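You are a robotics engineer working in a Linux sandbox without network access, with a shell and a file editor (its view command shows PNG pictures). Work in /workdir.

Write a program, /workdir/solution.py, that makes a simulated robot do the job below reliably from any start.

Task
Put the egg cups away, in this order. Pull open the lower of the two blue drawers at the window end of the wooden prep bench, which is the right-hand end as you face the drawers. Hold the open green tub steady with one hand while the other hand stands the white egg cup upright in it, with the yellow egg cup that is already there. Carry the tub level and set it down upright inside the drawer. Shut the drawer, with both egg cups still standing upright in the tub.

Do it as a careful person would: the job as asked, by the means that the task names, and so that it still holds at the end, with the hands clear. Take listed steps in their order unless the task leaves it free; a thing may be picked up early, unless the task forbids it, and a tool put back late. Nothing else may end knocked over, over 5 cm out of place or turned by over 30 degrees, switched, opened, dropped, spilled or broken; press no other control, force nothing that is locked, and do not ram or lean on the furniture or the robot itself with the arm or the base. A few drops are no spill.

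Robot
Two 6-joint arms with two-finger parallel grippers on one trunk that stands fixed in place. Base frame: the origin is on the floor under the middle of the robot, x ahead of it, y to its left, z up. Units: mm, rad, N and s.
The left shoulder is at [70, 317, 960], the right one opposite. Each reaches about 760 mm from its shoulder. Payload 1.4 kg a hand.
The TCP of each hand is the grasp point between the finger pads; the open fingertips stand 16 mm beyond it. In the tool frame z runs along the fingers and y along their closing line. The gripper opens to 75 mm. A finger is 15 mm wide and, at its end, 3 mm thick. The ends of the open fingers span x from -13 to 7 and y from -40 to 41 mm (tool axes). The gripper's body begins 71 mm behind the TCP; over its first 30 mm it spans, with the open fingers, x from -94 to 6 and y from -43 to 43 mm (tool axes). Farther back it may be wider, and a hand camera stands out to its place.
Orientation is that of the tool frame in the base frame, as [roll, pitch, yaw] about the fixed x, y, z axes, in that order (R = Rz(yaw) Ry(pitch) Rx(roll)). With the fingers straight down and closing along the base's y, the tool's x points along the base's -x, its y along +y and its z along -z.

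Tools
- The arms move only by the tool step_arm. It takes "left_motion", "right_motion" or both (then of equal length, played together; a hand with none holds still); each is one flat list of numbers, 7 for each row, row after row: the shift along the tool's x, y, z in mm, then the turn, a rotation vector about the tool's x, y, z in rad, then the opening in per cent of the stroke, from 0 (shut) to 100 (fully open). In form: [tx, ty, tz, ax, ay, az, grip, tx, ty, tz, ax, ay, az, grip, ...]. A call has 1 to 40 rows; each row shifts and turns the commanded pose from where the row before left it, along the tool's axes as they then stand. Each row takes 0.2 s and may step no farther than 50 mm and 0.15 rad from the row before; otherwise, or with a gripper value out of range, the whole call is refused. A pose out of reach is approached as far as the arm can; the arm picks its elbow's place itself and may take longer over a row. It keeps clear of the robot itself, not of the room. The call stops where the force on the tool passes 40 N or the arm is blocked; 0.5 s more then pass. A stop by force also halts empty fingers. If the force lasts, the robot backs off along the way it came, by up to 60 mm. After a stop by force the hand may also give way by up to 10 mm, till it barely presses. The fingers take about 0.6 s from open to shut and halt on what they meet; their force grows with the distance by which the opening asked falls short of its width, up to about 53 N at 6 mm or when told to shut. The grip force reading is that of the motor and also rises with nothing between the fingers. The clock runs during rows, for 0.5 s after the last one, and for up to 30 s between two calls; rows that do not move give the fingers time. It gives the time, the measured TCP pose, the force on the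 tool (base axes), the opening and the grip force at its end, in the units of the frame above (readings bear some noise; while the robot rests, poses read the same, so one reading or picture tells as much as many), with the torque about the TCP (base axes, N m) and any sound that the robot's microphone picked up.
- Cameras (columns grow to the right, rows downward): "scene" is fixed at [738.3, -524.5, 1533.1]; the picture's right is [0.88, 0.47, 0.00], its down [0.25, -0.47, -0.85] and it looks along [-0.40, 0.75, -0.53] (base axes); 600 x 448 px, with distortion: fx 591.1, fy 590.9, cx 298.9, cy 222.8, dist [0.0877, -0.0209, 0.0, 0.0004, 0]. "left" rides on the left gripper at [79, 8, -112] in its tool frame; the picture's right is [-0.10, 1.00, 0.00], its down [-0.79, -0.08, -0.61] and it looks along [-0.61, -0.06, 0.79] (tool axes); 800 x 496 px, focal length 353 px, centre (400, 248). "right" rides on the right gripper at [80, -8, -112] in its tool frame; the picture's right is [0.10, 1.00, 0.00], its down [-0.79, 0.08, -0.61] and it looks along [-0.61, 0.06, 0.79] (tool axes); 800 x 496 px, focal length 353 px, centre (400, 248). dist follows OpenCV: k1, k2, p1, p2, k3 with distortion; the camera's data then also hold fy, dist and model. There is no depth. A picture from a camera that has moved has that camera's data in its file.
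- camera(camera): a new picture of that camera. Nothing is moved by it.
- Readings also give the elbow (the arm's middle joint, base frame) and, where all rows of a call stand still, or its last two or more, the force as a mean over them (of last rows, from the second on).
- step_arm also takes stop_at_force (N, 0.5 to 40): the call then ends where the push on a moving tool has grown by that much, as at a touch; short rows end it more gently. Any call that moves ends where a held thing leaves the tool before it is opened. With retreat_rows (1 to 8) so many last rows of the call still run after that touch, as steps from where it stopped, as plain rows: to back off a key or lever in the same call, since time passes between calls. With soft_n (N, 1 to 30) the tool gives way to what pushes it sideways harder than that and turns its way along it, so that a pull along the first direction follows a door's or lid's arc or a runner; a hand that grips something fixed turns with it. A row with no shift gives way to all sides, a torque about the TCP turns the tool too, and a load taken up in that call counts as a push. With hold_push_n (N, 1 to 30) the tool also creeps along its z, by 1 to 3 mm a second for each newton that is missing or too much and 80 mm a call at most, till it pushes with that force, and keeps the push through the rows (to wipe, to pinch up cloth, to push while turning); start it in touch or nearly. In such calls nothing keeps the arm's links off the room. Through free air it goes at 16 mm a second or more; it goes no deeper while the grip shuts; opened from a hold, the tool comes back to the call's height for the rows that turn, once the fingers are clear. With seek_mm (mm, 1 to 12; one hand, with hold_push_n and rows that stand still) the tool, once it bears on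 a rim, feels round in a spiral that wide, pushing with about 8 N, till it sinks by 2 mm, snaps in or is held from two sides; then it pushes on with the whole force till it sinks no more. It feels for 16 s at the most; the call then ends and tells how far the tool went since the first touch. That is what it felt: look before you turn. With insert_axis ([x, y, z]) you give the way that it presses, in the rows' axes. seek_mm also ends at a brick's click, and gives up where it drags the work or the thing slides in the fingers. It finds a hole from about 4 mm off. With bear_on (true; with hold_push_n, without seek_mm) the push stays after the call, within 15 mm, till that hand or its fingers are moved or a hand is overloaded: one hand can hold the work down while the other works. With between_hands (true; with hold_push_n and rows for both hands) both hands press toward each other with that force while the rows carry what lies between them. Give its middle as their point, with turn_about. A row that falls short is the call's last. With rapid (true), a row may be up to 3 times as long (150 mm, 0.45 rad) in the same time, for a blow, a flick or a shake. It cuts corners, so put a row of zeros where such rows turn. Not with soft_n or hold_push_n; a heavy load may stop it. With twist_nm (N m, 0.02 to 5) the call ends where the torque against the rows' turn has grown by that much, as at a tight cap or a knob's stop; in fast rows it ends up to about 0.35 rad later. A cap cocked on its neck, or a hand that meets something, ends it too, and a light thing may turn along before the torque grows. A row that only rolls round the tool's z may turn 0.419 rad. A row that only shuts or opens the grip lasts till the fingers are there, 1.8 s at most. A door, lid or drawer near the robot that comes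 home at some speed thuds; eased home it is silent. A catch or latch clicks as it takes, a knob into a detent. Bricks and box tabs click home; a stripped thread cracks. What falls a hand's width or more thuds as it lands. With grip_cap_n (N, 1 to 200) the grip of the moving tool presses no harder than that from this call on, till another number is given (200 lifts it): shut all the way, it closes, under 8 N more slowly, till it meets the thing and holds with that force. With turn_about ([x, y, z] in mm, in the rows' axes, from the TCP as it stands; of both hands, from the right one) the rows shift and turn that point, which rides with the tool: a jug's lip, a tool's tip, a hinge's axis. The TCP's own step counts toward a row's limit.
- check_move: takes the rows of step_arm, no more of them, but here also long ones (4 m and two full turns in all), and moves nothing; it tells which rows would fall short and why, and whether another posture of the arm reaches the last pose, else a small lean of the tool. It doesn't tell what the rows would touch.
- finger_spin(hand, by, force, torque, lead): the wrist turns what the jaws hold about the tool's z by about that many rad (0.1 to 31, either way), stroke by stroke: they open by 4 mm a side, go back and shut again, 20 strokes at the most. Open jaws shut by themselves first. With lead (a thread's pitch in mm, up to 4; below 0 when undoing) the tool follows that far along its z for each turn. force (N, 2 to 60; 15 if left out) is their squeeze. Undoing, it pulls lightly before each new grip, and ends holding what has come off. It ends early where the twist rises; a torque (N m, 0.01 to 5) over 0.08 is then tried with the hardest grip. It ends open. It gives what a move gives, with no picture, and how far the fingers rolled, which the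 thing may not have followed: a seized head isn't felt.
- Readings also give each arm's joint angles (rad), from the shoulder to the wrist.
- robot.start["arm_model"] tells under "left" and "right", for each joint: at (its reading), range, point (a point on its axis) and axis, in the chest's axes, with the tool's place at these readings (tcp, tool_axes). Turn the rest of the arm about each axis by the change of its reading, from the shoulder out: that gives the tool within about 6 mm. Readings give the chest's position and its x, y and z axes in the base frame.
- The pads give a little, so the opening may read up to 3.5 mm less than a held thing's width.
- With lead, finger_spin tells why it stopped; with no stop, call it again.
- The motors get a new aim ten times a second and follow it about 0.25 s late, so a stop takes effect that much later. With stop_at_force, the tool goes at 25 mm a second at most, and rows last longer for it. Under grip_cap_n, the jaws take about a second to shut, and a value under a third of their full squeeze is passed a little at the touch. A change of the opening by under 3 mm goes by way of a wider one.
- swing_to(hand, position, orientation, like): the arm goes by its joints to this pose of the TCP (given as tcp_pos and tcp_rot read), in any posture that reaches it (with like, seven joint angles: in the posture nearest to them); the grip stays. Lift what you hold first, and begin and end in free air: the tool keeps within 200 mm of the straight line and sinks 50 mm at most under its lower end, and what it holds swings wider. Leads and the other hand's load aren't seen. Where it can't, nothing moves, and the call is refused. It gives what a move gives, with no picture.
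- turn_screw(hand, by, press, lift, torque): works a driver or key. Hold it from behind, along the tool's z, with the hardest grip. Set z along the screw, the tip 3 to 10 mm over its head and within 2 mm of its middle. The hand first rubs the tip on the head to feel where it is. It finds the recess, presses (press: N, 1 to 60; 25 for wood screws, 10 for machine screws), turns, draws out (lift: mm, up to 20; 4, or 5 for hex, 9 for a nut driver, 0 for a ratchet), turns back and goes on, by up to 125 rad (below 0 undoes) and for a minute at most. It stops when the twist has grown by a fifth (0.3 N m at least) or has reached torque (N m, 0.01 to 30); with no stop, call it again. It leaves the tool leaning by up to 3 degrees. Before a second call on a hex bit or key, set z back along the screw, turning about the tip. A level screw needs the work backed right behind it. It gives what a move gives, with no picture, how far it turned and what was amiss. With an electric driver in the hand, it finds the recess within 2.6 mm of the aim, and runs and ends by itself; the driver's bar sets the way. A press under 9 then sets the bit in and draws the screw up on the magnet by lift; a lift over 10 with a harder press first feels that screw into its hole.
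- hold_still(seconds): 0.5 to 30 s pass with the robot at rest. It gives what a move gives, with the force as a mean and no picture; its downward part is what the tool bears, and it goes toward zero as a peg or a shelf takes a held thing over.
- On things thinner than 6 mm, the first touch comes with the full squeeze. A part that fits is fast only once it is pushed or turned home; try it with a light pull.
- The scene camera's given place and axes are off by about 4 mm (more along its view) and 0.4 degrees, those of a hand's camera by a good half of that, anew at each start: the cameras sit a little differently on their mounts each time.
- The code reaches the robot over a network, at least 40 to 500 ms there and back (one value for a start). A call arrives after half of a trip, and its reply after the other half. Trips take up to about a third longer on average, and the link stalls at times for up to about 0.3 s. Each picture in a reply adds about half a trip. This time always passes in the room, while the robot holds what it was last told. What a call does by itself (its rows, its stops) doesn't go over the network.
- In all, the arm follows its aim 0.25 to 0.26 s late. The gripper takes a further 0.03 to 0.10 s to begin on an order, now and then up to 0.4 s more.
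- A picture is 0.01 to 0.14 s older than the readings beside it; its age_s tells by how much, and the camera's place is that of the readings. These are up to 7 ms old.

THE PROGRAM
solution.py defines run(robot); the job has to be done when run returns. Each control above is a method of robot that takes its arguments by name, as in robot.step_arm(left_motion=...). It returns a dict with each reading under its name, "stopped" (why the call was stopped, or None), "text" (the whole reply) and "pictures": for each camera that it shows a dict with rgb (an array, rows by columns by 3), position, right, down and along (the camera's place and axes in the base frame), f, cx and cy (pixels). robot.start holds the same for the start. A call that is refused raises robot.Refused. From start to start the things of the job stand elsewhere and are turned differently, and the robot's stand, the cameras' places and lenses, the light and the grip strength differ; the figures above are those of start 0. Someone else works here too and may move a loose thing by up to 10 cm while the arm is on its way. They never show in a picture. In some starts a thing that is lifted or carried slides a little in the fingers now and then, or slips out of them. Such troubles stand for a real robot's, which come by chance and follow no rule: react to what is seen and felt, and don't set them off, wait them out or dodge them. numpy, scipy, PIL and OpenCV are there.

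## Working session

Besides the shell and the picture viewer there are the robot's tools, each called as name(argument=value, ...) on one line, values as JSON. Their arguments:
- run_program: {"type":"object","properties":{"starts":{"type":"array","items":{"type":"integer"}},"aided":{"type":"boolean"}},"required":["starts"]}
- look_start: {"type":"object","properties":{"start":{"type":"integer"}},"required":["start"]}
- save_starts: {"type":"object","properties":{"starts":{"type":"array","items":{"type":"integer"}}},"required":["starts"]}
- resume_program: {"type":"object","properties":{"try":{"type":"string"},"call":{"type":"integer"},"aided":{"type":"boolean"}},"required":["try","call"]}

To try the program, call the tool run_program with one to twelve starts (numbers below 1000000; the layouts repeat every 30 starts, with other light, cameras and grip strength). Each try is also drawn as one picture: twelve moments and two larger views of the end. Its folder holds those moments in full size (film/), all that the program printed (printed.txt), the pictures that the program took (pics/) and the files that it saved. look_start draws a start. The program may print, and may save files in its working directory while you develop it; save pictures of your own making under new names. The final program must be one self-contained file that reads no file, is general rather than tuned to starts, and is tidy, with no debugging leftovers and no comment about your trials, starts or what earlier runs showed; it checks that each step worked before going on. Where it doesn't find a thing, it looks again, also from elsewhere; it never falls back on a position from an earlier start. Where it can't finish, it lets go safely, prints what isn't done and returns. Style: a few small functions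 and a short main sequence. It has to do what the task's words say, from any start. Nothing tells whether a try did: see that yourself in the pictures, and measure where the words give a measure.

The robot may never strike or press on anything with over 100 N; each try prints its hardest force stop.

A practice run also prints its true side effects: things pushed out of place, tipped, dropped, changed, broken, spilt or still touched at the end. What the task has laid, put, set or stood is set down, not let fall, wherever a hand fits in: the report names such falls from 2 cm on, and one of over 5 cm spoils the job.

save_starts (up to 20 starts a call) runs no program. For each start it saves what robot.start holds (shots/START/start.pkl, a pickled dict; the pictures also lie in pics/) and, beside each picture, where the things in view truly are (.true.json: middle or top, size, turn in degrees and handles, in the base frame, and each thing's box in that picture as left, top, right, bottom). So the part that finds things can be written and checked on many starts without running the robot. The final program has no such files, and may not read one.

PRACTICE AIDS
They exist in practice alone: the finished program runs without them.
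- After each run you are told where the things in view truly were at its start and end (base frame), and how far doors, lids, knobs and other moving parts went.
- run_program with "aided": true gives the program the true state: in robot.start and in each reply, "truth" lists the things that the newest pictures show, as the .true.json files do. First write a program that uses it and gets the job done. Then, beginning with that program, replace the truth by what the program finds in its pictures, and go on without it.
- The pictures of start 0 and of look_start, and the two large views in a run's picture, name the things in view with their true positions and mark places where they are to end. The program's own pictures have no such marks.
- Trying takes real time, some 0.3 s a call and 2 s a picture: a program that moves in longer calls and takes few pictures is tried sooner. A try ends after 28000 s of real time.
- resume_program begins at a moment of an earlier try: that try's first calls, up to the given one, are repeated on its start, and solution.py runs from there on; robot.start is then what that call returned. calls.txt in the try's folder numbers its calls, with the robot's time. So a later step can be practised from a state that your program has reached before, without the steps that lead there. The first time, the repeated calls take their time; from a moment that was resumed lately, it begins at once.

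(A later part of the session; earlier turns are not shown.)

View /workdir/runs/041_start1025/film.png

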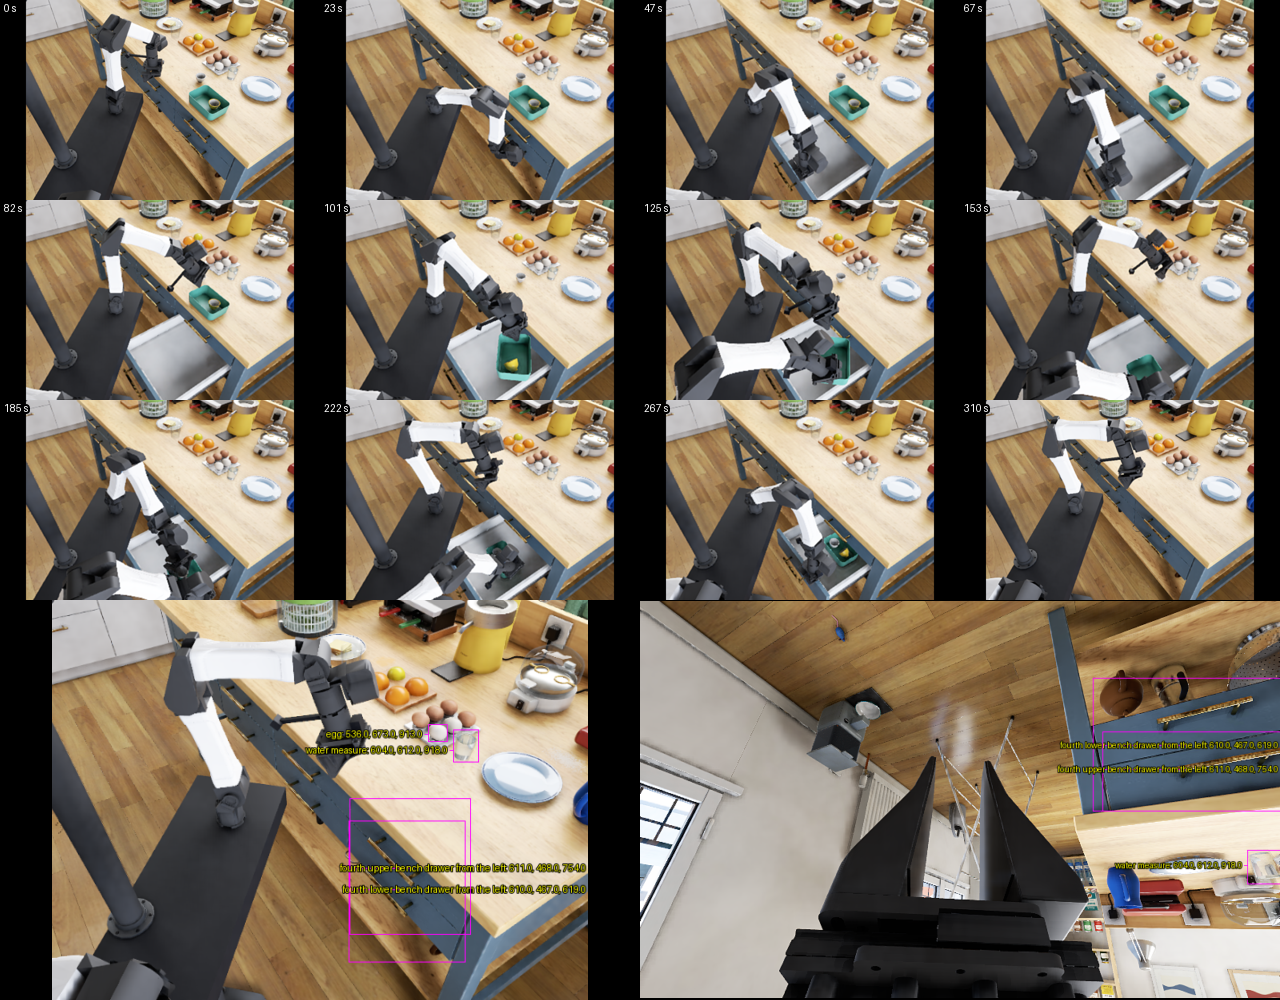

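```bash
cd /workdir && ls runs/041_start1025 runs/041_start1025/pics | head -120; cat runs/041_start1025/printed.txt; cut -c1-160 runs/041_start1025/calls.txt
```

```text
runs/041_start1025:
calls.txt
film
film.png
pics
printed.txt
solution.py

runs/041_start1025/pics:
000_left.json
000_left.png
000_right.json
000_right.png
000_scene.json
000_scene.png
004_left.json
004_left.png
005_right.json
005_right.png
008_left.json
008_left.png
010_left.json
010_left.png
023_left.json
023_left.png
037_scene.json
037_scene.png
039_left.json
039_left.png
042_left.json
042_left.png
050_left.json
050_left.png
054_left.json
054_left.png
058_right.json
058_right.png
060_right.json
060_right.png
070_right.json
070_right.png
072_left.json
072_left.png
075_left.json
075_left.png
077_left.json
077_left.png
080_left.json
080_left.png
086_left.json
086_left.png
098_left.json
098_left.png
102_right.json
102_right.png
119_left.json
119_left.png
122_left.json
122_left.png
135_left.json
135_left.png
146_left.json
146_left.png
1 4.2 s step_arm
2 7.5 s step_arm
3 7.9 s camera
4 9.4 s camera
5 14.9 s step_arm
6 15.3 s camera
7 19.1 s step_arm
8 19.6 s camera
9 23.2 s step_arm
10 25.3 s step_arm
11 33.8 s step_arm
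12 36.0 s step_arm
13 37.9 s step_arm
14 40.4 s step_arm
15 43.6 s step_arm
16 47.1 s step_arm
17 47.5 s camera
18 51.0 s step_arm
19 53.5 s step_arm
20 55.4 s step_arm
21 59.5 s step_arm
22 62.0 s step_arm
23 63.9 s step_arm
24 66.5 s step_arm
25 69.6 s step_arm
26 73.3 s step_arm
27 73.8 s camera
28 78.0 s step_arm
29 78.4 s camera
30 81.9 s step_arm
31 82.3 s camera
32 86.6 s step_arm
33 87.9 s step_arm
34 89.8 s step_arm
35 92.0 s step_arm
36 94.1 s step_arm
37 94.5 s camera
38 101.1 s step_arm
39 102.4 s step_arm
40 102.9 s camera
41 104.9 s step_arm
42 108.8 s step_arm
43 109.2 s camera
44 112.8 s step_arm
45 113.2 s camera
46 117.5 s step_arm
47 119.4 s step_arm
48 121.3 s step_arm
49 124.8 s step_arm
50 128.2 s step_arm
51 133.5 s step_arm
52 133.9 s camera
53 138.7 s step_arm
54 139.2 s camera
55 144.9 s step_arm
56 145.3 s camera
57 149.6 s step_arm
58 150.0 s camera
59 152.7 s step_arm
60 153.1 s camera
61 156.6 s step_arm
62 157.9 s step_arm
63 161.2 s step_arm
64 169.2 s step_arm
65 169.6 s camera
66 173.7 s step_arm
67 175.8 s step_arm
68 177.9 s step_arm
69 180.1 s step_arm
70 182.2 s step_arm
71 184.3 s step_arm
72 186.2 s step_arm
73 189.2 s step_arm
74 191.6 s step_arm
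75 192.0 s camera
76 197.3 s step_arm
77 203.5 s step_arm
78 203.9 s camera
79 206.9 s step_arm
80 209.0 s step_arm
81 211.1 s step_arm
82 213.3 s step_arm
83 215.4 s step_arm
84 217.5 s step_arm
85 219.6 s step_arm
86 221.5 s step_arm
87 224.5 s step_arm
88 227.0 s step_arm
89 233.1 s step_arm
90 236.3 s step_arm
91 239.2 s step_arm
92 239.7 s camera
93 243.7 s step_arm
94 247.9 s step_arm
95 248.3 s camera
96 251.7 s step_arm
97 254.2 s step_arm
98 255.5 s step_arm
99 257.7 s step_arm
100 262.2 s step_arm
101 264.4 s step_arm
102 266.3 s step_arm
103 268.8 s step_arm
104 271.9 s step_arm
105 275.6 s step_arm
106 276.1 s camera
107 279.8 s step_arm
108 282.3 s step_arm
109 284.5 s step_arm
110 292.9 s step_arm
111 295.4 s step_arm
112 296.7 s step_arm
113 298.6 s step_arm
114 301.3 s step_arm
115 301.7 s camera
116 306.3 s step_arm
117 309.4 s step_arm
```

```bash
cd /workdir && sed -n 200,560p solution.py
```

```text
            if self.move(*goals, speed=speed) == "blocked":
                return False
            goals, before = goals[-1:], miss
            miss = max(distance(goals[0], self.pose), 2 * norm(spin_between(self.pose, goals[0])))
            if miss < within or miss > max(10, 0.85 * before):
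                break
        return distance(goals[0], self.pose) < 2 * within + 2

    def press(self, *goals, speed, until=None):
        """Move through the goals against a resistance, then take the strain off where the hand has got to."""
        sag = shift(*(self.command - self.reading)[:3, 3])
        self.move(*goals, speed=speed)
        if until is not None:
            self.move(until, speed=25, stop_at_force=14)
        self.drive([sag @ self.reading], speed)

    def grip(self, opening, force=200):
        """Set the jaws' opening; 0 squeezes with the force. Tells the width at which they halt."""
        self.opening = opening
        self.drive([self.command], 100, rest=3, grip_cap_n=force)
        return self.width


# ---------------------------------------------------------------- seeing
# A model gives, for an eye in the thing's frame, points on the thing's edges. Each comes with a second
# point further along the edge and with the change of colour from the edge's left to its right.

BLUER, GREENER, WARMER = np.array([-2.0, 0, 2]), np.array([-3.0, 3, 0]), np.array([6.5, 0, -4])
MORE_RED, MORE_BLUE = np.array([4.0, 0, 0]), np.array([0, 0, 4.0])


def edge(start, end, change, count):
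    points, way = np.linspace(start, end, count), np.subtract(end, start)
    return np.stack([points, points + way / norm(way), [change] * count], 1)


def loop(half, corner, height):
    """Points round a level rectangle with round corners."""
    angles = np.linspace(0, 2 * np.pi, 48, endpoint=False) + np.pi / 48
    rays = np.stack([np.cos(angles), np.sin(angles)], 1)
    return np.insert(np.sign(rays) * (half - corner) + corner * rays, 2, height, axis=1)


def outline(points, eye, change, count):
    """The outline of a convex thing as the eye sees it, at even steps, with the outside on its right."""
    rays = (points - eye) / norm(points - eye, axis=1)[:, None]
    axis = rays.mean(0)
    right = np.cross(axis, [0, 0, 1])
    flat = rays @ np.transpose([right, np.cross(right, axis)]) / (rays @ axis)[:, None]
    order = ConvexHull(flat).vertices
    order = [*order, order[0]]
    marks = np.cumsum([0, *norm(np.diff(rays[order], axis=0), axis=1)])
    places = (np.arange(count)[:, None] + [0, 0.2]) * marks[-1] / count
    line = np.stack([np.interp(places, marks, column) for column in points[order].T], -1)
    return np.concatenate([line, np.tile(change, (count, 1, 1))], 1)


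def near_side(edges, eye):
    """The edges of a level loop that are turned to the eye."""
    return edges[np.sum(np.cross(edges[:, 1] - edges[:, 0], [0, 0, 1]) * (eye - edges[:, 0]), 1) > 0]


def bar_model(eye, y=0, z=LOWER_BAR, count=24):
    middle, half = np.array([0, y, z]), np.array([0, BAR_HALF, 0])
    side = np.cross(half, eye - middle)
    side *= BAR_RADIUS / norm(side)
    edges = []
    for way in (1, -1):
        edges.append(edge(middle + way * (side - half), middle + way * (side + half), BLUER, count))
        edges.append(edge(middle + way * (half + side / 2), middle + way * (half - side / 2), BLUER, count // 8))
    return np.vstack(edges)


def bench_model(eye):
    slab = SLAB_FRONT if eye[2] > SLAB_UNDERSIDE else FACE_X
    inner = FACE_X + (LEG_WIDTH if eye[1] > LEG_Y + LEG_WIDTH else 0)
    return np.vstack([
        edge([slab, 700, SLAB_UNDERSIDE], [slab, LEG_Y + 40, SLAB_UNDERSIDE], BLUER, 50),
        edge([FACE_X, -PANEL_HALF, PANEL_BOTTOM], [FACE_X, 700, PANEL_BOTTOM], BLUER, 50),
        edge([FACE_X, LEG_Y, 800], [FACE_X, LEG_Y, 150], BLUER, 36),
        edge([inner, LEG_Y + LEG_WIDTH, 150], [inner, LEG_Y + LEG_WIDTH, 480], BLUER, 12),
        *(bar_model(eye, y, z, 8 if y else 24) for y in (0, DRAWER_PITCH) for z in (LOWER_BAR, UPPER_BAR))])


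def panel_model(eye):
    lines = [(FACE_X, PANEL_TOP, MORE_BLUE), (PANEL_BACK, PANEL_TOP, WARMER), (FACE_X, PANEL_BOTTOM, BLUER)]
    return np.vstack([edge([x, -PANEL_HALF, z], [x, PANEL_HALF, z], change, 80)
                      for x, z, change in lines if z == PANEL_TOP or eye[0] < x])


def tub_model(eye):
    shell = np.vstack([loop(TUB_HALF + 2, TUB_CORNER + 2, TUB_HEIGHT), loop(TUB_HALF - 3, 15, 2)])
    mouth = near_side(outline(loop(TUB_HALF, TUB_CORNER, TUB_HEIGHT), eye, MORE_RED, 70), eye)
    return np.vstack([outline(shell, eye, -GREENER, 110), mouth[mouth[:, 0, 2] < eye[2] - 3]])


def cup_model(eye, outside=WARMER, rim=MORE_BLUE):
    bowl = outline(np.vstack([loop(radius, radius, z) for radius, z in CUP_BOWL]), eye, outside, 60)
    foot = outline(np.vstack([loop(CUP_FOOT, CUP_FOOT, z) for z in (0, 9)]), eye, outside, 24)
    mouth = outline(loop(CUP_MOUTH, CUP_MOUTH, CUP_HEIGHT - 0.5), eye, 0.6 * rim, 40)
    steep = eye[2] > 0.7 * norm(eye[:2])
    return np.vstack([bowl[bowl[:, 0, 2] > 12], foot[foot[:, 0, 2] < (-1 if steep else 4)], near_side(mouth, eye)])


def cup_in_tub_model(eye):
    rim = outline(loop(CUP_RADIUS, CUP_RADIUS, CUP_HEIGHT - 1), eye, -MORE_RED, 44)
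    mouth = outline(loop(CUP_MOUTH, CUP_MOUTH, CUP_HEIGHT - 0.5), eye, 0.6 * MORE_RED, 50)
    return np.vstack([rim, near_side(mouth, eye)])


def fallen_cup_model(eye):
    """A cup that lies in the tub, on its bowl and the edge of its foot, with its mouth towards x."""
    lying = shift(-14) @ spin([0, 60, 0]) @ shift(-CUP_FOOT)
    edges = cup_model(apply(inv(lying), eye), -MORE_RED, MORE_RED)
    return np.concatenate([apply(lying, edges[:, :2]), edges[:, 2:]], 1)


class View:
    """A picture without distortion and without the gripper, and the geometry of its camera."""

    def __init__(self, picture, arm=None):
        correction = arm.pose @ inv(arm.reading) if arm else np.eye(4)
        self.focus, self.eye = picture["f"], apply(correction, picture["position"])
        lens = np.array([[self.focus, 0, picture["cx"]], [0, picture.get("fy", self.focus), picture["cy"]], [0, 0, 1.]])
        self.matrix = lens @ [picture["right"], picture["down"], picture["along"]] @ correction[:3, :3].T
        rgb = cv2.undistort(picture["rgb"].astype(np.float32), lens, np.float64(picture.get("dist", [0] * 5)))
        self.log = np.log(cv2.GaussianBlur(rgb, (0, 0), 0.6) + 15)
        for way in (1, -1) if arm else ():
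            finger = [[x, way * (arm.width / 2 + y), z] for x, y, z in FINGER]
            for part in finger, PALM:
                corners = cv2.convexHull(np.int32(self.project(apply(arm.pose, part))))
                cv2.fillConvexPoly(self.log, corners, [np.nan] * 3)

    def project(self, points):
        rays = (points - self.eye) @ self.matrix.T
        return rays[..., :2] / np.maximum(rays[..., 2:], 1)

    def across(self, poses, edges):
        """The pixels of the edges' points at the poses, and the directions to the edges' right, as complex numbers."""
        cameras = np.float32(self.matrix @ (shift(*-self.eye) @ poses)[:, :3])
        points = np.float32(np.insert(edges[:, :2], 3, 1, axis=2)).transpose(1, 2, 0)
        here, ahead = ((rays[:, 0] + 1j * rays[:, 1]) / np.maximum(rays[:, 2], 1) for rays in cameras @ points[:, None])
        return here, 1j * (ahead - here) / (abs(ahead - here) + 1e-9)

    def colours(self, pixels):
        """The logarithms of red, green and blue at the pixels; nan where hidden."""
        columns, rows = np.float32([pixels.real, pixels.imag])
        return cv2.remap(self.log, columns, rows, cv2.INTER_LINEAR, borderValue=[np.nan] * 3)

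    def contrast(self, pixels, step, edges):
        """How much the colour changes across the pixels as it should at the edges."""
        change = self.colours(pixels + step) - self.colours(pixels - step)
        return np.einsum("knc,nc->kn", change, np.float32(edges[:, 2]))


def varied(guess, pivot, changes):
    """The guess changed by x, y, z, a turn about itself, and two tilts about the pivot."""
    changes = np.atleast_2d(changes)
    turns = Rotation.from_rotvec(changes[:, 3:4] * [0, 0, 1], degrees=True)
    tilts = Rotation.from_rotvec(changes[:, [4, 5, 5]] * [1, 1, 0], degrees=True)
    poses = np.tile(guess, (len(changes), 1, 1))
    poses[:, :3, :3] = (tilts * turns).as_matrix() @ guess[:3, :3]
    poses[:, :3, 3] = pivot + tilts.apply(guess[:3, 3] + changes[:, :3] - pivot)
    return poses


def drawn(view, posed, change, edges):
    """The edges' pixels and normals at a change of the pose, and how far its six parts move them across."""
    pixels, normals = view.across(posed(change + 0.02 * np.eye(7, 6, -1)), edges)
    return pixels[0], normals[0], ((pixels[1:] - pixels[0]) * normals[0].conj()).real / 0.02


def search(view, model, posed, grain):
    """Try many changes of the pose, ever nearer the best. Gives that, the last blur, and the pixels to a mm."""
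    random, best = np.random.default_rng(0), np.zeros((1, 6))
    for stage, fineness in enumerate([1, 0.7, 0.5, 0.4, 0.3, 0.22, 0.16, 0.1]):
        eye = apply(inv(posed(best[0])[0]), view.eye)
        edges = model(eye)
        scale = view.focus / norm(edges[:, 0].mean(0) - eye)
        blur = float(max(grain * fineness * scale, 1.2))
        pixels, _, slopes = drawn(view, posed, best[0], edges)
        slopes = slopes[:, ~np.isnan(view.colours(pixels[None])[0, :, 0])] / (0.4 * blur)
        scatter = inv(slopes @ slopes.T / max(slopes.shape[1], 1) + 1.5 * np.eye(6)) if stage else np.eye(6)
        steps = random.multivariate_normal(np.zeros(6), scatter, 900 if stage else 6000)
        trials = np.vstack([best, random.choice(best, len(steps)) + steps])
        pixels, normals = view.across(posed(trials), edges)
        scores = np.nan_to_num(np.tanh(view.contrast(pixels, blur * normals, edges))).mean(1)
        best = trials[np.argsort(0.004 * np.sum(trials ** 2, 1) - scores)[:30]]
    return best[0], blur, scale


def snap(view, model, posed, change, blur, scale):
    """Draw the model's edges onto the picture's. Gives the change of the pose, and the share that match."""
    for reach in np.array([4, 2, 1, 1]) * np.clip(blur / 3, 0.7, 2.5) + 0.5:
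        edges, steps = model(apply(inv(posed(change)[0]), view.eye)), np.linspace(-reach, reach, 21)
        pixels, normals, slopes = drawn(view, posed, change, edges)
        profiles = view.contrast(pixels + steps[:, None] * normals, max(1, 0.6 * scale) * normals, edges)
        shown, profiles = ~np.isnan(profiles).any(0), np.nan_to_num(profiles)
        weights = np.clip(profiles - 0.7 * profiles.max(0), 0, None) + 1e-9
        misses, sure = steps @ weights / weights.sum(0), shown & (profiles.max(0) > 0.25)
        for _ in range(3):
            trust = sure / (1 + (3 * misses / reach) ** 2)
            step = inv(slopes * trust @ slopes.T + 2 * np.eye(6)) @ (slopes * trust @ misses - 2 * change)
            change, misses = change + step, misses - step @ slopes
    return change, np.sum(sure & (abs(misses) < max(1.5, 1.2 * scale))) / max(shown.sum(), 0.35 * len(edges))


def fit(view, model, guess, spread, grain, pivot=None):
    """Find the model within about the spread of the guess, beginning with steps of the grain's size.

    Gives the pose as seen, that pose without tilt and change of height, and the share of edges that match."""
    def posed(changes):
        return varied(guess, view.eye if pivot is None else pivot, changes * np.array(spread, float))

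    change, matches = snap(view, model, posed, *search(view, model, posed, grain))
    return (*posed(change * [[1] * 6, [1, 1, 0, 1, 0, 0]]), matches)


def ranked(fits):
    return sorted(fits, key=lambda found: -found[2])


def see_tub(view, guess, spread, grain):
    """The tub near the guess: as seen, and as it stands level."""
    seen, level, matches = ranked(fit(view, tub_model, guess, spread, size) for size in (grain, 0.6 * grain))[0]
    check(matches > 0.65, "the tub is not where it should be")
    return seen, level


def hollowness(view, mouths):
    """How much each point looks like the middle of a white cup's mouth: grey, and darker than all round it."""
    ring = Rotation.from_rotvec(np.outer(range(0, 360, 30), [0, 0, 1]), degrees=True).apply([1, 0, 0])
    inside, rim, around = (view.colours(view.project(mouths[:, None] + size * ring) @ [1, 1j]) for size in (11, 27, 40))
    grey = np.nan_to_num(np.interp(np.ptp(inside, axis=2).max(1), (0.3, 0.9), (1, 0)))
    wood = np.mean((around @ BLUER < -0.3) | (around[..., 0] > 5.5), 1)
    depths = np.nan_to_num(np.minimum(rim, around)[..., 0] - inside[..., 0].mean(1, keepdims=True))
    return grey * wood * np.clip(np.sort(depths, 1)[:, 1:4].mean(1), 0, 0.8)


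def cup_spots(view, bench):
    """The places on the bench where a white cup may stand, the likeliest first."""
    mouths = apply(bench, np.mgrid[15:330:3, BENCH_END:600:3, :1].reshape(3, -1).T + [0, 0, BENCH_TOP + CUP_HEIGHT])
    scores = hollowness(view, mouths)
    while scores.max() > 0.13:
        mouth = mouths[scores.argmax()]
        scores[norm(mouths - mouth, axis=1) < 2 * CUP_RADIUS] = 0
        yield shift(*mouth) @ shift(z=-CUP_HEIGHT)


def see_cup(view, guess, spread):
    """The white cup near the guess: as seen, as it stands on the bench, and how much it looks like one."""
    seen, level, matches = fit(view, cup_model, guess, [spread, spread, 5, 1, 1, 1], 3 + spread / 4)
    mouths = apply(seen, np.mgrid[-9:10:3, -9:10:3, :1].reshape(3, -1).T + [0, 0, CUP_HEIGHT])
    return seen, level, matches + hollowness(view, mouths).max() if matches > 0.25 else 0


# ---------------------------------------------------------------- handling

PULL, PULL_NEEDED = 395, 275  # how far the drawer is pulled if the arm reaches, and at the least
TUB_FLARE, TUB_DROOP, TUB_SLIP = 4.5, 2.5, 16  # its walls' lean, its lean in a hand, the slide that needs a new grip
CUP_PINCH = 32  # the height at which a cup is gripped
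YELLOW_PLACE, WHITE_PLACE = shift(0, -25, TUB_FLOOR), shift(-4, 46, TUB_FLOOR)
AHEAD = upright([520, 80, 0], 15)  # the middle of the region that is searched for the bench
HANDOVER, MEETING = upright([450, 40, 905], 5), upright([450, 0, 815], 40)  # where both hands reach the held tub


def vantage(arm, point, away, heading=None, pitches=range(58, 31, -3), roll=0):
    """A pose from which the hand's camera sees the point clear of the fingers, from about so far away."""
    heading = bearing(arm.hand, point) if heading is None else heading
    return arm.choose([tool(point, heading, pitch, roll) @ shift(0.34 * far - 79, -8 * arm.side, 112 - 0.94 * far)
                       for far in range(away, away + 260, 25) for pitch in pitches])


def clear_of(bench, pose, gap):
    """The pose, drawn back if need be to the gap's distance from the bench's front."""
    return shift(*min(0, -gap - (inv(bench) @ pose)[0, 3]) * bench[:3, 0]) @ pose


def take_up(arm, thing, force, widths):
    """Shut the jaws on a thing that stands at the given pose."""
    load = inv(arm.pose) @ thing
    check(widths[0] < arm.grip(0, force) < widths[1], f"the {arm.hand} hand has missed its grip")
    arm.load, arm.rest = load, thing


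def carry(arm, *poses, speed=90, within=6):
    """Take the held thing through the poses."""
    width = arm.width
    arm.go(*[pose @ inv(arm.load) for pose in poses], speed=speed, within=within)
    if arm.width < max(1, 0.65 * width):
        arm.load = None
        raise Trouble(f"what the {arm.hand} hand held has slipped out")


def touch_down(arm, step, count):
    """Lower the hand in steps till it no longer follows. Gives the command that takes the strain off again."""
    sag = shift(*(arm.command - arm.reading)[:3, 3])
    for _ in range(count):
        arm.drive([shift(*step) @ arm.command], 30)
        if (sag @ arm.reading - arm.command)[2, 3] > 7:
            break
    return sag @ arm.reading


def set_down(arm, place, margin):
    """Lower the held thing, from the margin on by touch. Let go and rise clear."""
    carry(arm, shift(z=50) @ place, shift(z=margin) @ place, speed=55, within=margin / 4)
    arm.drive([touch_down(arm, place[:3, :3] @ [-1.5, 0, -6], int(0.35 * margin))], 30)
    arm.grip(max(24, arm.width + 9))
    arm.load = None
    arm.move(shift(z=50) @ arm.pose @ shift(z=-10), speed=55)


def free(arm):
    """Set down what the hand holds, and bring the hand home."""
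    if arm.load is not None and arm.width > 1:
        held = arm.pose @ arm.load
        carry(arm, *[shift(z=BENCH_TOP + 45 - pose[2, 3]) @ pose @ shift(-15) for pose in (held, arm.rest)])
        set_down(arm, arm.rest, 24)
    elif arm.opening == 0:
        arm.grip(30 if arm.width < 20 else STROKE)
    arm.load = None
    arm.go(shift(z=max(0, 1000 - arm.pose[2, 3])) @ arm.pose @ shift(z=-20), arm.home, within=15)


# ---------------------------------------------------------------- the drawer

def find_bench(arms):
    """Find the bench's front with both hands' cameras, and bring the arms' poses into agreement by it."""
    for turn in 0, 20, -20:
        for arm in arms:
            lookout = shift(x=abs(turn)) @ arm.home @ spin([0, 0, turn])
            arm.go(shift(z=0 if turn else 110) @ arm.pose, lookout, within=15)
        fits = [fit(arm.look(), bench_model, AHEAD, [70, 220, 7, 22, 2.5, 2.5], 40) for arm in arms]
        (_, first, _), (_, second, _) = fits
        if min(matches for *_, matches in fits) > 0.6 and distance(first, second) < 110:
            bench = blend(first, second, 0.5)
            for arm, (seen, *_) in zip(arms, fits):
                arm.calibrate(seen, bench)
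            return bench
    raise Trouble("the bench's drawers were not found")


def with_rise(grip):
    """A grip, and the poses by which the hand rises clear of it."""
    return [shift(x=0.15 * rise, z=rise) @ grip for rise in (0, 50, 100)]


class Drawer:
    """The lower drawer at the bench's right-hand end, worked by the nearer arm."""

    def __init__(self, arms, bench):
        self.arm = min(arms, key=lambda arm: norm(bench[:3, 3] - shoulder(arm.hand)))
        self.bench, self.pulled, self.bar_limit, self.errors, self.lost = bench, 0, PULL, self.arm.errors, False

    def grip_at(self, point, pitches):
        grips = [self.bench @ tool(point, 0, pitch, 90 * self.arm.side) for pitch in pitches]
        return self.arm.choose(grips, with_rise, spare=32)

    def bar(self, pulled):
        return self.grip_at([-pulled, 0, LOWER_BAR], range(42, int(np.clip(43 + pulled / 3, 43, 95)), 2))
```

```bash
cd /workdir && sed -n 560,913p solution.py
```

```text
        return self.grip_at([-pulled, 0, LOWER_BAR], range(42, int(np.clip(43 + pulled / 3, 43, 95)), 2))

    def panel(self, pulled):
        return self.grip_at([(FACE_X + BOX_FRONT) / 2 - pulled, -45, BOX_TOP + 2], range(86, 97, 2))

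    def route(self, grip):
        """The way down to a grip: from the front while the drawer is nearly shut, else from above."""
        if self.pulled < 150:
            return self.bench @ tool([-170, 0, 900], 0, 65, 63 * self.arm.side), grip @ shift(z=-120)
        return shift(x=50, z=270) @ grip, with_rise(grip)[-1]

    def sight(self):
        """Correct the arm's poses by the look of the bench's front, and see how far the handle is out."""
        view = self.arm.look()
        seen, _, matches = fit(view, bench_model, self.bench, [14, 14, 8, 3, 3, 3], 14)
        check(matches > 0.45, "the bench's front is not where it should be")
        self.arm.calibrate(seen, self.bench)
        self.errors = self.arm.errors
        if self.lost:
            bar, _, matches = fit(view, bar_model, seen @ shift(-self.pulled), [30, 30, 0.5, 0.3, 0.1, 0.1], 6)
            check(matches > 0.5, "the drawer's handle was not found")
            self.pulled, self.lost = -(inv(seen) @ bar)[0, 3], False

    def measure(self):
        """See how far the drawer's front is out."""
        guess = self.bench @ shift(-self.pulled)
        seen, _, matches = fit(self.arm.look(), panel_model, guess, [25, 20, 5, 1, 1.5, 1.5], 12)
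        check(matches > 0.45, "the drawer's front was not found")
        self.pulled, self.lost = FACE_X - apply(inv(self.bench) @ seen, [FACE_X, 0, PANEL_TOP])[0], False

    def take_hold(self, hold):
        """Look at the drawer, and grip it by its bar or over its front panel."""
        arm = self.arm
        arm.errors, arm.opening = self.errors, 38 if hold == self.bar else 62
        arm.move(*self.route(hold(self.pulled)))
        if self.pulled < 150:
            self.sight()
        else:
            self.measure()
        grip = hold(self.pulled)
        arm.go(grip @ shift(z=-45), speed=80)
        if self.pulled < 150:
            self.sight()
        self.lost = True
        check(arm.go(grip, speed=60) and 6 < arm.grip(0) < 36, "the hand missed the drawer")

    def slide(self, hold, goal, speed):
        """Take hold, slide the drawer towards the goal as far as the arm reaches, let go and draw back."""
        arm = self.arm
        try:
            self.take_hold(hold)
            start, path = arm.pose, [hold(pulled) for pulled in np.linspace(self.pulled, goal, 28)[1:]]
            path = itertools.takewhile(lambda pose: arm.spare(*with_rise(pose)) > 4, path)
            arm.press(*path, speed=speed, until=None if goal else hold(-35))
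            self.pulled -= (arm.pose - start)[:3, 3] @ self.bench[:3, 0]
            check(arm.width > 6, "the drawer slipped from the fingers")
            self.lost = self.pulled < 150
        finally:
            arm.grip(37 if hold == self.bar else 56)
            high, near = self.route(arm.pose)
            arm.move(near)
            if self.pulled < 150:
                self.sight()
            arm.move(high)
        check(goal or self.pulled < 7, "the drawer is still ajar")

    def open(self):
        """Pull by the handle till that is too near the robot for the arm, then by the panel."""
        retry(self.slide, self.bar, PULL, 80)
        self.bar_limit = self.pulled
        retry(self.slide, self.panel, PULL, 60)
        self.arm.go(self.arm.home, within=15)
        check(self.pulled > PULL_NEEDED, "the drawer is not open far enough")

    def shut(self):
        """Push by the panel till the handle is in reach, then ease the drawer home by that."""
        retry(self.slide, self.panel, max(self.bar_limit - 75, 175), 55)
        retry(self.slide, self.bar, 0, 55)
        self.arm.go(self.arm.home, within=15)

    def place_for_tub(self, arm):
        """Where the tub goes: with room for the hand in front of it and behind it, and in the arm's reach."""
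        backs = np.linspace((self.pulled - 196) / 2, max(self.pulled - 240, 48), 6)
        hold = wall_grip(arm, shift(), 38) if arm.load is None else inv(arm.load)
        places = [self.bench @ shift(-back, -25, BOX_FLOOR) for back in backs]
        return arm.choose(places, lambda tub: [tub @ hold], spare=25)


# ---------------------------------------------------------------- the tub

def wall_grip(arm, tub, pitch):
    """A pinch on the end wall at the arm's side, as deep as the pitch of the fingers allows."""
    wall = shift(0, (TUB_HALF[1] - 1) * arm.side, np.interp(pitch, (36, 44), (38, 28)))
    return tub @ wall @ spin([-TUB_FLARE * arm.side, 0, 0]) @ tool([0, 0, 0], 0, pitch)


def find_tub(robot, arm, bench):
    """Look for the tub over the drawer: with the fixed camera, else with the arm's."""
    guess, spread = bench @ shift(120, 0, BENCH_TOP), [80, 110, 3, 12, 0.5, 0.5]
    _, tub, matches = fit(View(robot.camera(camera="scene")["pictures"]["scene"]), tub_model, guess, spread, 14)
    if matches > 0.6:
        return tub
    arm.go(vantage(arm, guess[:3, 3], 420), within=15)
    view = arm.look()
    arm.go(arm.home, within=15)
    return see_tub(view, guess, spread, 14)[1]


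def pinch_tub(arm, tub, stow, held=False):
    """Look at the tub from near by, and pinch the end wall on the arm's side."""
    arm.opening = 30
    arm.go(vantage(arm, apply(tub, [-25, 55 * arm.side, 40]), 250, heading_of(tub)), within=10)
    seen, level = see_tub(arm.look(), tub, [40, 40, 8, 8, 3, 3], 16)
    tub = tub if held else level
    arm.calibrate(seen, tub)
    pitch = arm.choose(range(50, 35, -2), lambda p: [wall_grip(arm, pose, p) for pose in (shift(z=35) @ tub, *stow)])
    grip = wall_grip(arm, tub, pitch)
    arm.go(shift(z=44) @ grip @ shift(z=-25))
    arm.calibrate(see_tub(arm.look(), tub, [7, 7, 6, 2.5, 2, 2], 9)[0], tub)
    arm.go(shift(z=8) @ grip @ shift(z=-25), grip, speed=50, within=3)
    take_up(arm, tub, 200, (1, 6))


def follow_tub(arm):
    """See how far the tub has slid down in the fingers, and allow for that. Infinite where it hangs askew."""
    held = arm.pose @ arm.load
    seen, _, matches = fit(arm.look(), tub_model, held, [9, 6, 16, 1.5, 1, 1], 14, arm.pose[:3, 3])
    slid = (held - seen)[2, 3] if matches > 0.65 else np.inf
    if 6 < slid < np.inf:
        arm.load = inv(arm.pose) @ shift(*(seen - held)[:3, 3]) @ held
    return slid


def level_tub(holder, other):
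    """See with the other hand's camera how the tub has swung in the holder's fingers, and turn it level."""
    tub = holder.pose @ holder.load
    other.go(vantage(other, apply(tub, [0, 30 * other.side, 25]), 260), within=10)
    view, guesses = other.look(), [tub @ shift(z=-15) @ spin([0, swing, 0]) for swing in (0, -20, 20)]
    fits = [fit(view, tub_model, guess, [22, 22, 14, 4, 4, 4], 18, tub[:3, 3]) for guess in guesses]
    seen, _, matches = ranked(fits)[0]
    check(matches > 0.6, "the tub is not seen in the hand")
    holder.load = spin([0, spin_between(tub, seen)[1], 0]) @ holder.load
    other.go(other.home, within=15)
    carry(holder, tub, speed=50)
    follow_tub(holder)


def hand_over(giver, taker, place, stow):
    """The taker pinches the tub's free end at the place, and the giver lets go."""
    if follow_tub(giver) > TUB_SLIP:
        level_tub(giver, taker)
    carry(giver, place)
    pinch_tub(taker, giver.pose @ giver.load @ spin([TUB_DROOP * giver.side, 0, 0]), [stow], held=True)
    giver.grip(30)
    giver.load, taker.rest = None, taker.choose([giver.rest, stow], lambda tub: [tub @ inv(taker.load)], spare=0)
    giver.move(shift(z=8) @ giver.pose @ shift(z=-30), shift(z=55) @ giver.pose @ shift(z=-70), speed=70)
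    giver.go(giver.home, within=15)


def fetch_tub(robot, left, right, bench, stow):
    """Bring the tub, firmly in the right hand, to where both hands reach it."""
    handover, meeting = clear_of(bench, HANDOVER, 120), clear_of(bench, MEETING, 120)
    tub = find_tub(robot, left, bench)
    arm = max((right, left), key=lambda arm: min(0, arm.spare(wall_grip(arm, tub, 36))))
    pinch_tub(arm, tub, [stow] if arm is right else [])
    lifted = shift(z=25) @ arm.rest
    carry(arm, lifted)
    check(follow_tub(arm) < 9, "the tub has slid in the fingers")
    if arm is left:
        carry(left, lifted @ shift(x=-150), handover)
        hand_over(left, right, handover, stow)
        lifted = handover
    carry(right, lifted @ shift(x=-60), shift(z=(handover - meeting)[2, 3]) @ meeting, meeting)
    for _ in range(3):
        if follow_tub(right) < TUB_SLIP:
            return
        hand_over(right, left, handover, stow)
        hand_over(left, right, handover, stow)
        carry(right, meeting)
    raise Trouble("the tub keeps sliding in the fingers")


def look_into(arm, tub, pose):
    """Look into the tub from the pose. Gives the view, and the tub as seen and as it stands."""
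    arm.opening = STROKE
    arm.go(pose, within=10)
    view = arm.look()
    return view, *see_tub(view, tub, [18, 18, 12, 4, 3, 3], 14)


def cups_in(view, tub, model, least, places=(YELLOW_PLACE, WHITE_PLACE), turns=(0,)):
    """The cups of the model's kind that are seen near the places in the tub, the plainest first."""
    guesses = [tub @ place @ spin([0, 0, turn]) for place in places for turn in turns]
    fits = ranked(fit(view, model, guess, [17, 13, 1, 20, 0.01, 0.01], 7) for guess in guesses)
    return [cup for cup, _, matches in fits if matches > least]


def apart(cup, others):
    return all(distance(cup, other) > 1.5 * CUP_RADIUS for other in others)


def raise_cup(arm, tub, cup):
    """Put a fingertip into the mouth of a cup that lies so in the tub, and sweep its rim back till it stands."""
    tips = apply(cup, [[15, 0, 36], [-34, 0, 36]])
    start, end = (tub @ tool(tip, 0, 62 - tip[0] / 4, 90 * arm.side) @ shift(z=-16) for tip in tips)
    arm.grip(2)
    arm.go(shift(z=40) @ start, speed=60)
    arm.go(start, speed=40, within=3)
    arm.go(end, speed=25, within=3)
    arm.move(shift(z=50) @ arm.pose, speed=50)


def check_cups(arm, tub, vantages):
    """See from the next vantage that two cups stand upright in the tub. Raise one that has fallen over."""
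    view, seen, tub = look_into(arm, tub, next(vantages))
    standing = cups_in(view, seen, cup_in_tub_model, 0.75)
    if len(standing) == 2 and apart(standing[0], standing[1:]):
        return
    fallen = cups_in(view, seen, fallen_cup_model, 0.7, turns=range(0, 360, 45))
    fallen = [cup for cup in fallen if apart(cup, standing)]
    check(fallen, "two upright egg cups are not seen in the tub")
    arm.calibrate(seen, tub)
    raise_cup(arm, tub, inv(seen) @ fallen[0])
    raise Trouble("an egg cup had fallen over in the tub")


def check_stowed(drawer, tub):
    """Look down into the drawer, with the arm that works it."""
    arm, middle = drawer.arm, apply(tub, [0, 0, 40])
    arm.errors = drawer.errors
    vantages = [vantage(arm, middle, away, heading_of(tub), (76, 72, 68), 90 * arm.side) for away in (260, 290, 240)]
    arm.move(shift(z=150) @ vantages[0])
    retry(check_cups, arm, tub, itertools.cycle(vantages))


def stow_tub(arm, drawer):
    """Carry the tub level to the open drawer, set it down there, and see that the cups stand."""
    if arm is drawer.arm:
        arm.errors = drawer.errors[0], arm.errors[1]
    stow = drawer.place_for_tub(arm)
    clear = clear_of(drawer.bench, stow, 95)
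    carry(arm, clear @ shift(-15, 0, MEETING[2, 3] - BOX_FLOOR), clear @ shift(z=110), stow @ shift(z=50), within=15)
    follow_tub(arm)
    set_down(arm, stow, 30)
    arm.move(shift(z=50) @ clear @ inv(stow) @ arm.pose, speed=70)
    arm.go(shift(z=120) @ arm.pose, arm.home, within=15)
    check_stowed(drawer, stow)
    drawer.arm.move(shift(z=150) @ drawer.arm.pose)


# ---------------------------------------------------------------- the white cup

def find_cup(arm, bench):
    """Look over the bench till the white cup is plain to see; else take what is most like it."""
    cup, best = None, 0.6
    for place in (75, 250), (220, 190), (70, 90), (70, 420), (110, -100):
        arm.go(vantage(arm, apply(bench, [*place, BENCH_TOP + CUP_HEIGHT]), 350, pitches=range(58, 45, -3)), within=15)
        view = arm.look()
        for spot in itertools.islice(cup_spots(view, bench), 4):
            _, level, likeness = see_cup(view, spot, 12)
            if likeness > 0.9:
                return level
            if likeness > best:
                cup, best = level, likeness
    check(cup is not None, "the white egg cup was not found")
    return cup


def cup_grip(arm, cup):
    """A grip across the cup's bowl, flatter for a far cup."""
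    point = apply(cup, [0, 0, CUP_PINCH])
    return arm.choose([tool(point, bearing(arm.hand, point), pitch) for pitch in range(50, 35, -1)], spare=10)


def sight_cup(arm, pose, cup, spread, leeway=16):
    """Look at the cup from the pose, and correct the arm's poses by it. Its x then points away from the arm.

    Within the leeway of where the cup is expected, a weaker likeness will do."""
    arm.go(pose, within=8)
    seen, level, likeness = see_cup(arm.look(), cup, spread)
    check(likeness > (0.5 if distance(seen, cup) < leeway else 0.7), "the white egg cup is not where it was")
    arm.calibrate(seen, level)
    return upright(level[:3, 3], bearing(arm.hand, level[:3, 3]))


def draw_nearer(arm, cup, by):
    """Lay the back of a finger right across the mouth of a far cup, and slide the cup towards the arm."""
    lays = (25, 15), (24, 12), (24, 10), (21, 10), (18, 10)
    rests = [tool([ahead, -2, CUP_HEIGHT + 7], -10, pitch, 90) for ahead, pitch in lays]
    arm.grip(6)
    cup = sight_cup(arm, cup @ shift(-52, 0, 30) @ rests[0], cup, 12)
    rest = arm.choose(rests, lambda rest: [cup @ rest], spare=3)
    check(arm.spare(cup @ rest) > -3, "the white egg cup is out of reach")
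    arm.move(cup @ shift(-6, 0, 22) @ rest, cup @ shift(z=14) @ rest, speed=50)
    touch_down(arm, [0, 0, -6], 8)
    arm.drive([shift(*-by * cup[:3, 0]) @ arm.command], 35)
    arm.move(shift(z=70) @ arm.pose, speed=50)


def fetch_cup(arm, bench):
    """Find the white cup, slide it nearer if it is out of reach, and grip it."""
    for _ in range(3):
        arm.opening = STROKE
        cup = find_cup(arm, bench)
        near = vantage(arm, apply(cup, [0, 0, CUP_HEIGHT]), 210, pitches=range(58, 45, -3))
        cup = sight_cup(arm, near, cup, 14, leeway=0)
        if arm.spare(cup_grip(arm, cup)) > 9:
            break
        draw_nearer(arm, cup, min(95, (inv(bench) @ cup)[0, 3] - 45))
    cup = sight_cup(arm, shift(z=12) @ cup_grip(arm, cup) @ shift(z=-35), cup, 6)
    grip = cup_grip(arm, cup)
    arm.go(shift(z=12) @ grip @ shift(z=-35), grip, speed=50, within=2.5)
    take_up(arm, cup, 25, (42, 58))


def stand_cup(left, right, bench):
    """The left hand stands the white cup in the tub, which the right holds still."""
    tub, left.opening = right.pose @ right.load, STROKE
    left.go(vantage(left, apply(tub, [0, 30, 40]), 230), within=10)
    left.calibrate(see_tub(left.look(), tub, [22, 22, 14, 4, 3, 3], 18)[0], tub)
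    errors = left.errors
    fetch_cup(left, bench)
    left.errors = errors
    place = tub @ WHITE_PLACE @ spin([0, 0, bearing("left", tub[:3, 3]) - heading_of(tub)])
    carry(left, left.pose @ left.load @ shift(-12, 0, 28), shift(z=95) @ place, shift(z=70) @ place, within=12)
    left.calibrate(see_tub(left.look(), tub, [12, 12, 10, 3, 2.5, 2.5], 12)[0], tub)
    set_down(left, place, 12)
    looks = (look_into(left, tub, vantage(left, apply(tub, [0, 0, 40]), away)) for away in (260, 330))
    stands = any(cups_in(view, seen, cup_in_tub_model, 0.65, [WHITE_PLACE]) for view, seen, _ in looks)
    check(stands, "the white egg cup is not seen upright in the tub")
    left.go(left.home, within=15)


# ---------------------------------------------------------------- the job

def run(robot):
    arms = left, right = Arm(robot, "left"), Arm(robot, "right")
    undone = ["opening the drawer", "standing the egg cup in the tub", "stowing the tub", "shutting the drawer"]
    try:
        bench = find_bench(arms)
        drawer = Drawer(arms, bench)
        drawer.open()
        undone.pop(0)
        retry(fetch_tub, robot, left, right, bench, drawer.place_for_tub(right), freeing=(right, left))
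        retry(stand_cup, left, right, bench, freeing=[left])
        undone.pop(0)
        stow_tub(right, drawer)
        undone.pop(0)
        drawer.shut()
    except (Trouble, robot.Refused) as trouble:
        print(f"Stopped: {trouble}. Not done: {', '.join(undone)}.")
        for arm in arms:
            with contextlib.suppress(Trouble, robot.Refused):
                free(arm)
```

```bash
cd /workdir && cat > dev/mont.py <<'E'
import sys, cv2, numpy as np
run=sys.argv[1]; cols=int(sys.argv[2]); sc=float(sys.argv[3])
ims=[]
import glob
for n in sys.argv[4:]:
    f=glob.glob(f'{run}/pics/{n}*.png')[0] if not n.endswith('.png') else n
    im=cv2.imread(f); im=cv2.resize(im,(int(800*sc),int(496*sc)),interpolation=cv2.INTER_AREA)
    cv2.putText(im,n[-20:],(5,18),0,0.6,(0,0,255),2); ims.append(im)
while len(ims)%cols: ims.append(np.zeros_like(ims[0]))
cv2.imwrite('dev/m.png',np.vstack([np.hstack(ims[i:i+cols]) for i in range(0,len(ims),cols)]))
E
python dev/mont.py runs/041_start1025 3 0.66 039 042 050 054 058 060 070 072 098 102 119 122; ls dev; cat runs/041_start1025/pics/122_left.json
```

```text
base0.py
c_steps_013.py
c_steps_016.py
data.py
dist.py
e1.py
e2.py
e3.py
ed.py
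h133.py
h97.py
h97b.py
hd.py
hook.py
hs.py
ht.py
kin.py
last_solution.py
lay.py
logm.py
m.png
mk.sh
mont.py
mont0.png
mont1.png
mont2.png
mont3.png
o0.png
o1.png
o2.png
o3.png
o4.png
o5.png
o6.png
o7.png
o8.png
refit.py
src_019
src_032
src_v1
sum.py
t1.py
t2.py
t3.py
t4.py
tab.py
tr.sh
v0.py
ys.pkl
z1.py
z10.py
z11.py
z12.py
z2.py
z20.py
z21.py
z22.py
z23.py
z24.py
z25.py
z26.py
z3.py
z30.py
z31.py
z32.py
z33.py
z34.py
z35.py
z36.py
z37.py
z38.py
z39.py
z4.py
z40.py
z41.py
z42.py
z43.py
z44.py
z45.py
z5.py
z6.py
z7.py
z8.py
z9.py
{"position": [245.6, 117.7, 907.1], "right": [0.8106, 0.5819, 0.0663], "down": [0.4508, -0.6921, 0.5638], "along": [0.374, -0.427, -0.8232], "f": 353.3, "cx": 400.0, "cy": 248.0, "age_s": 0.03}
```

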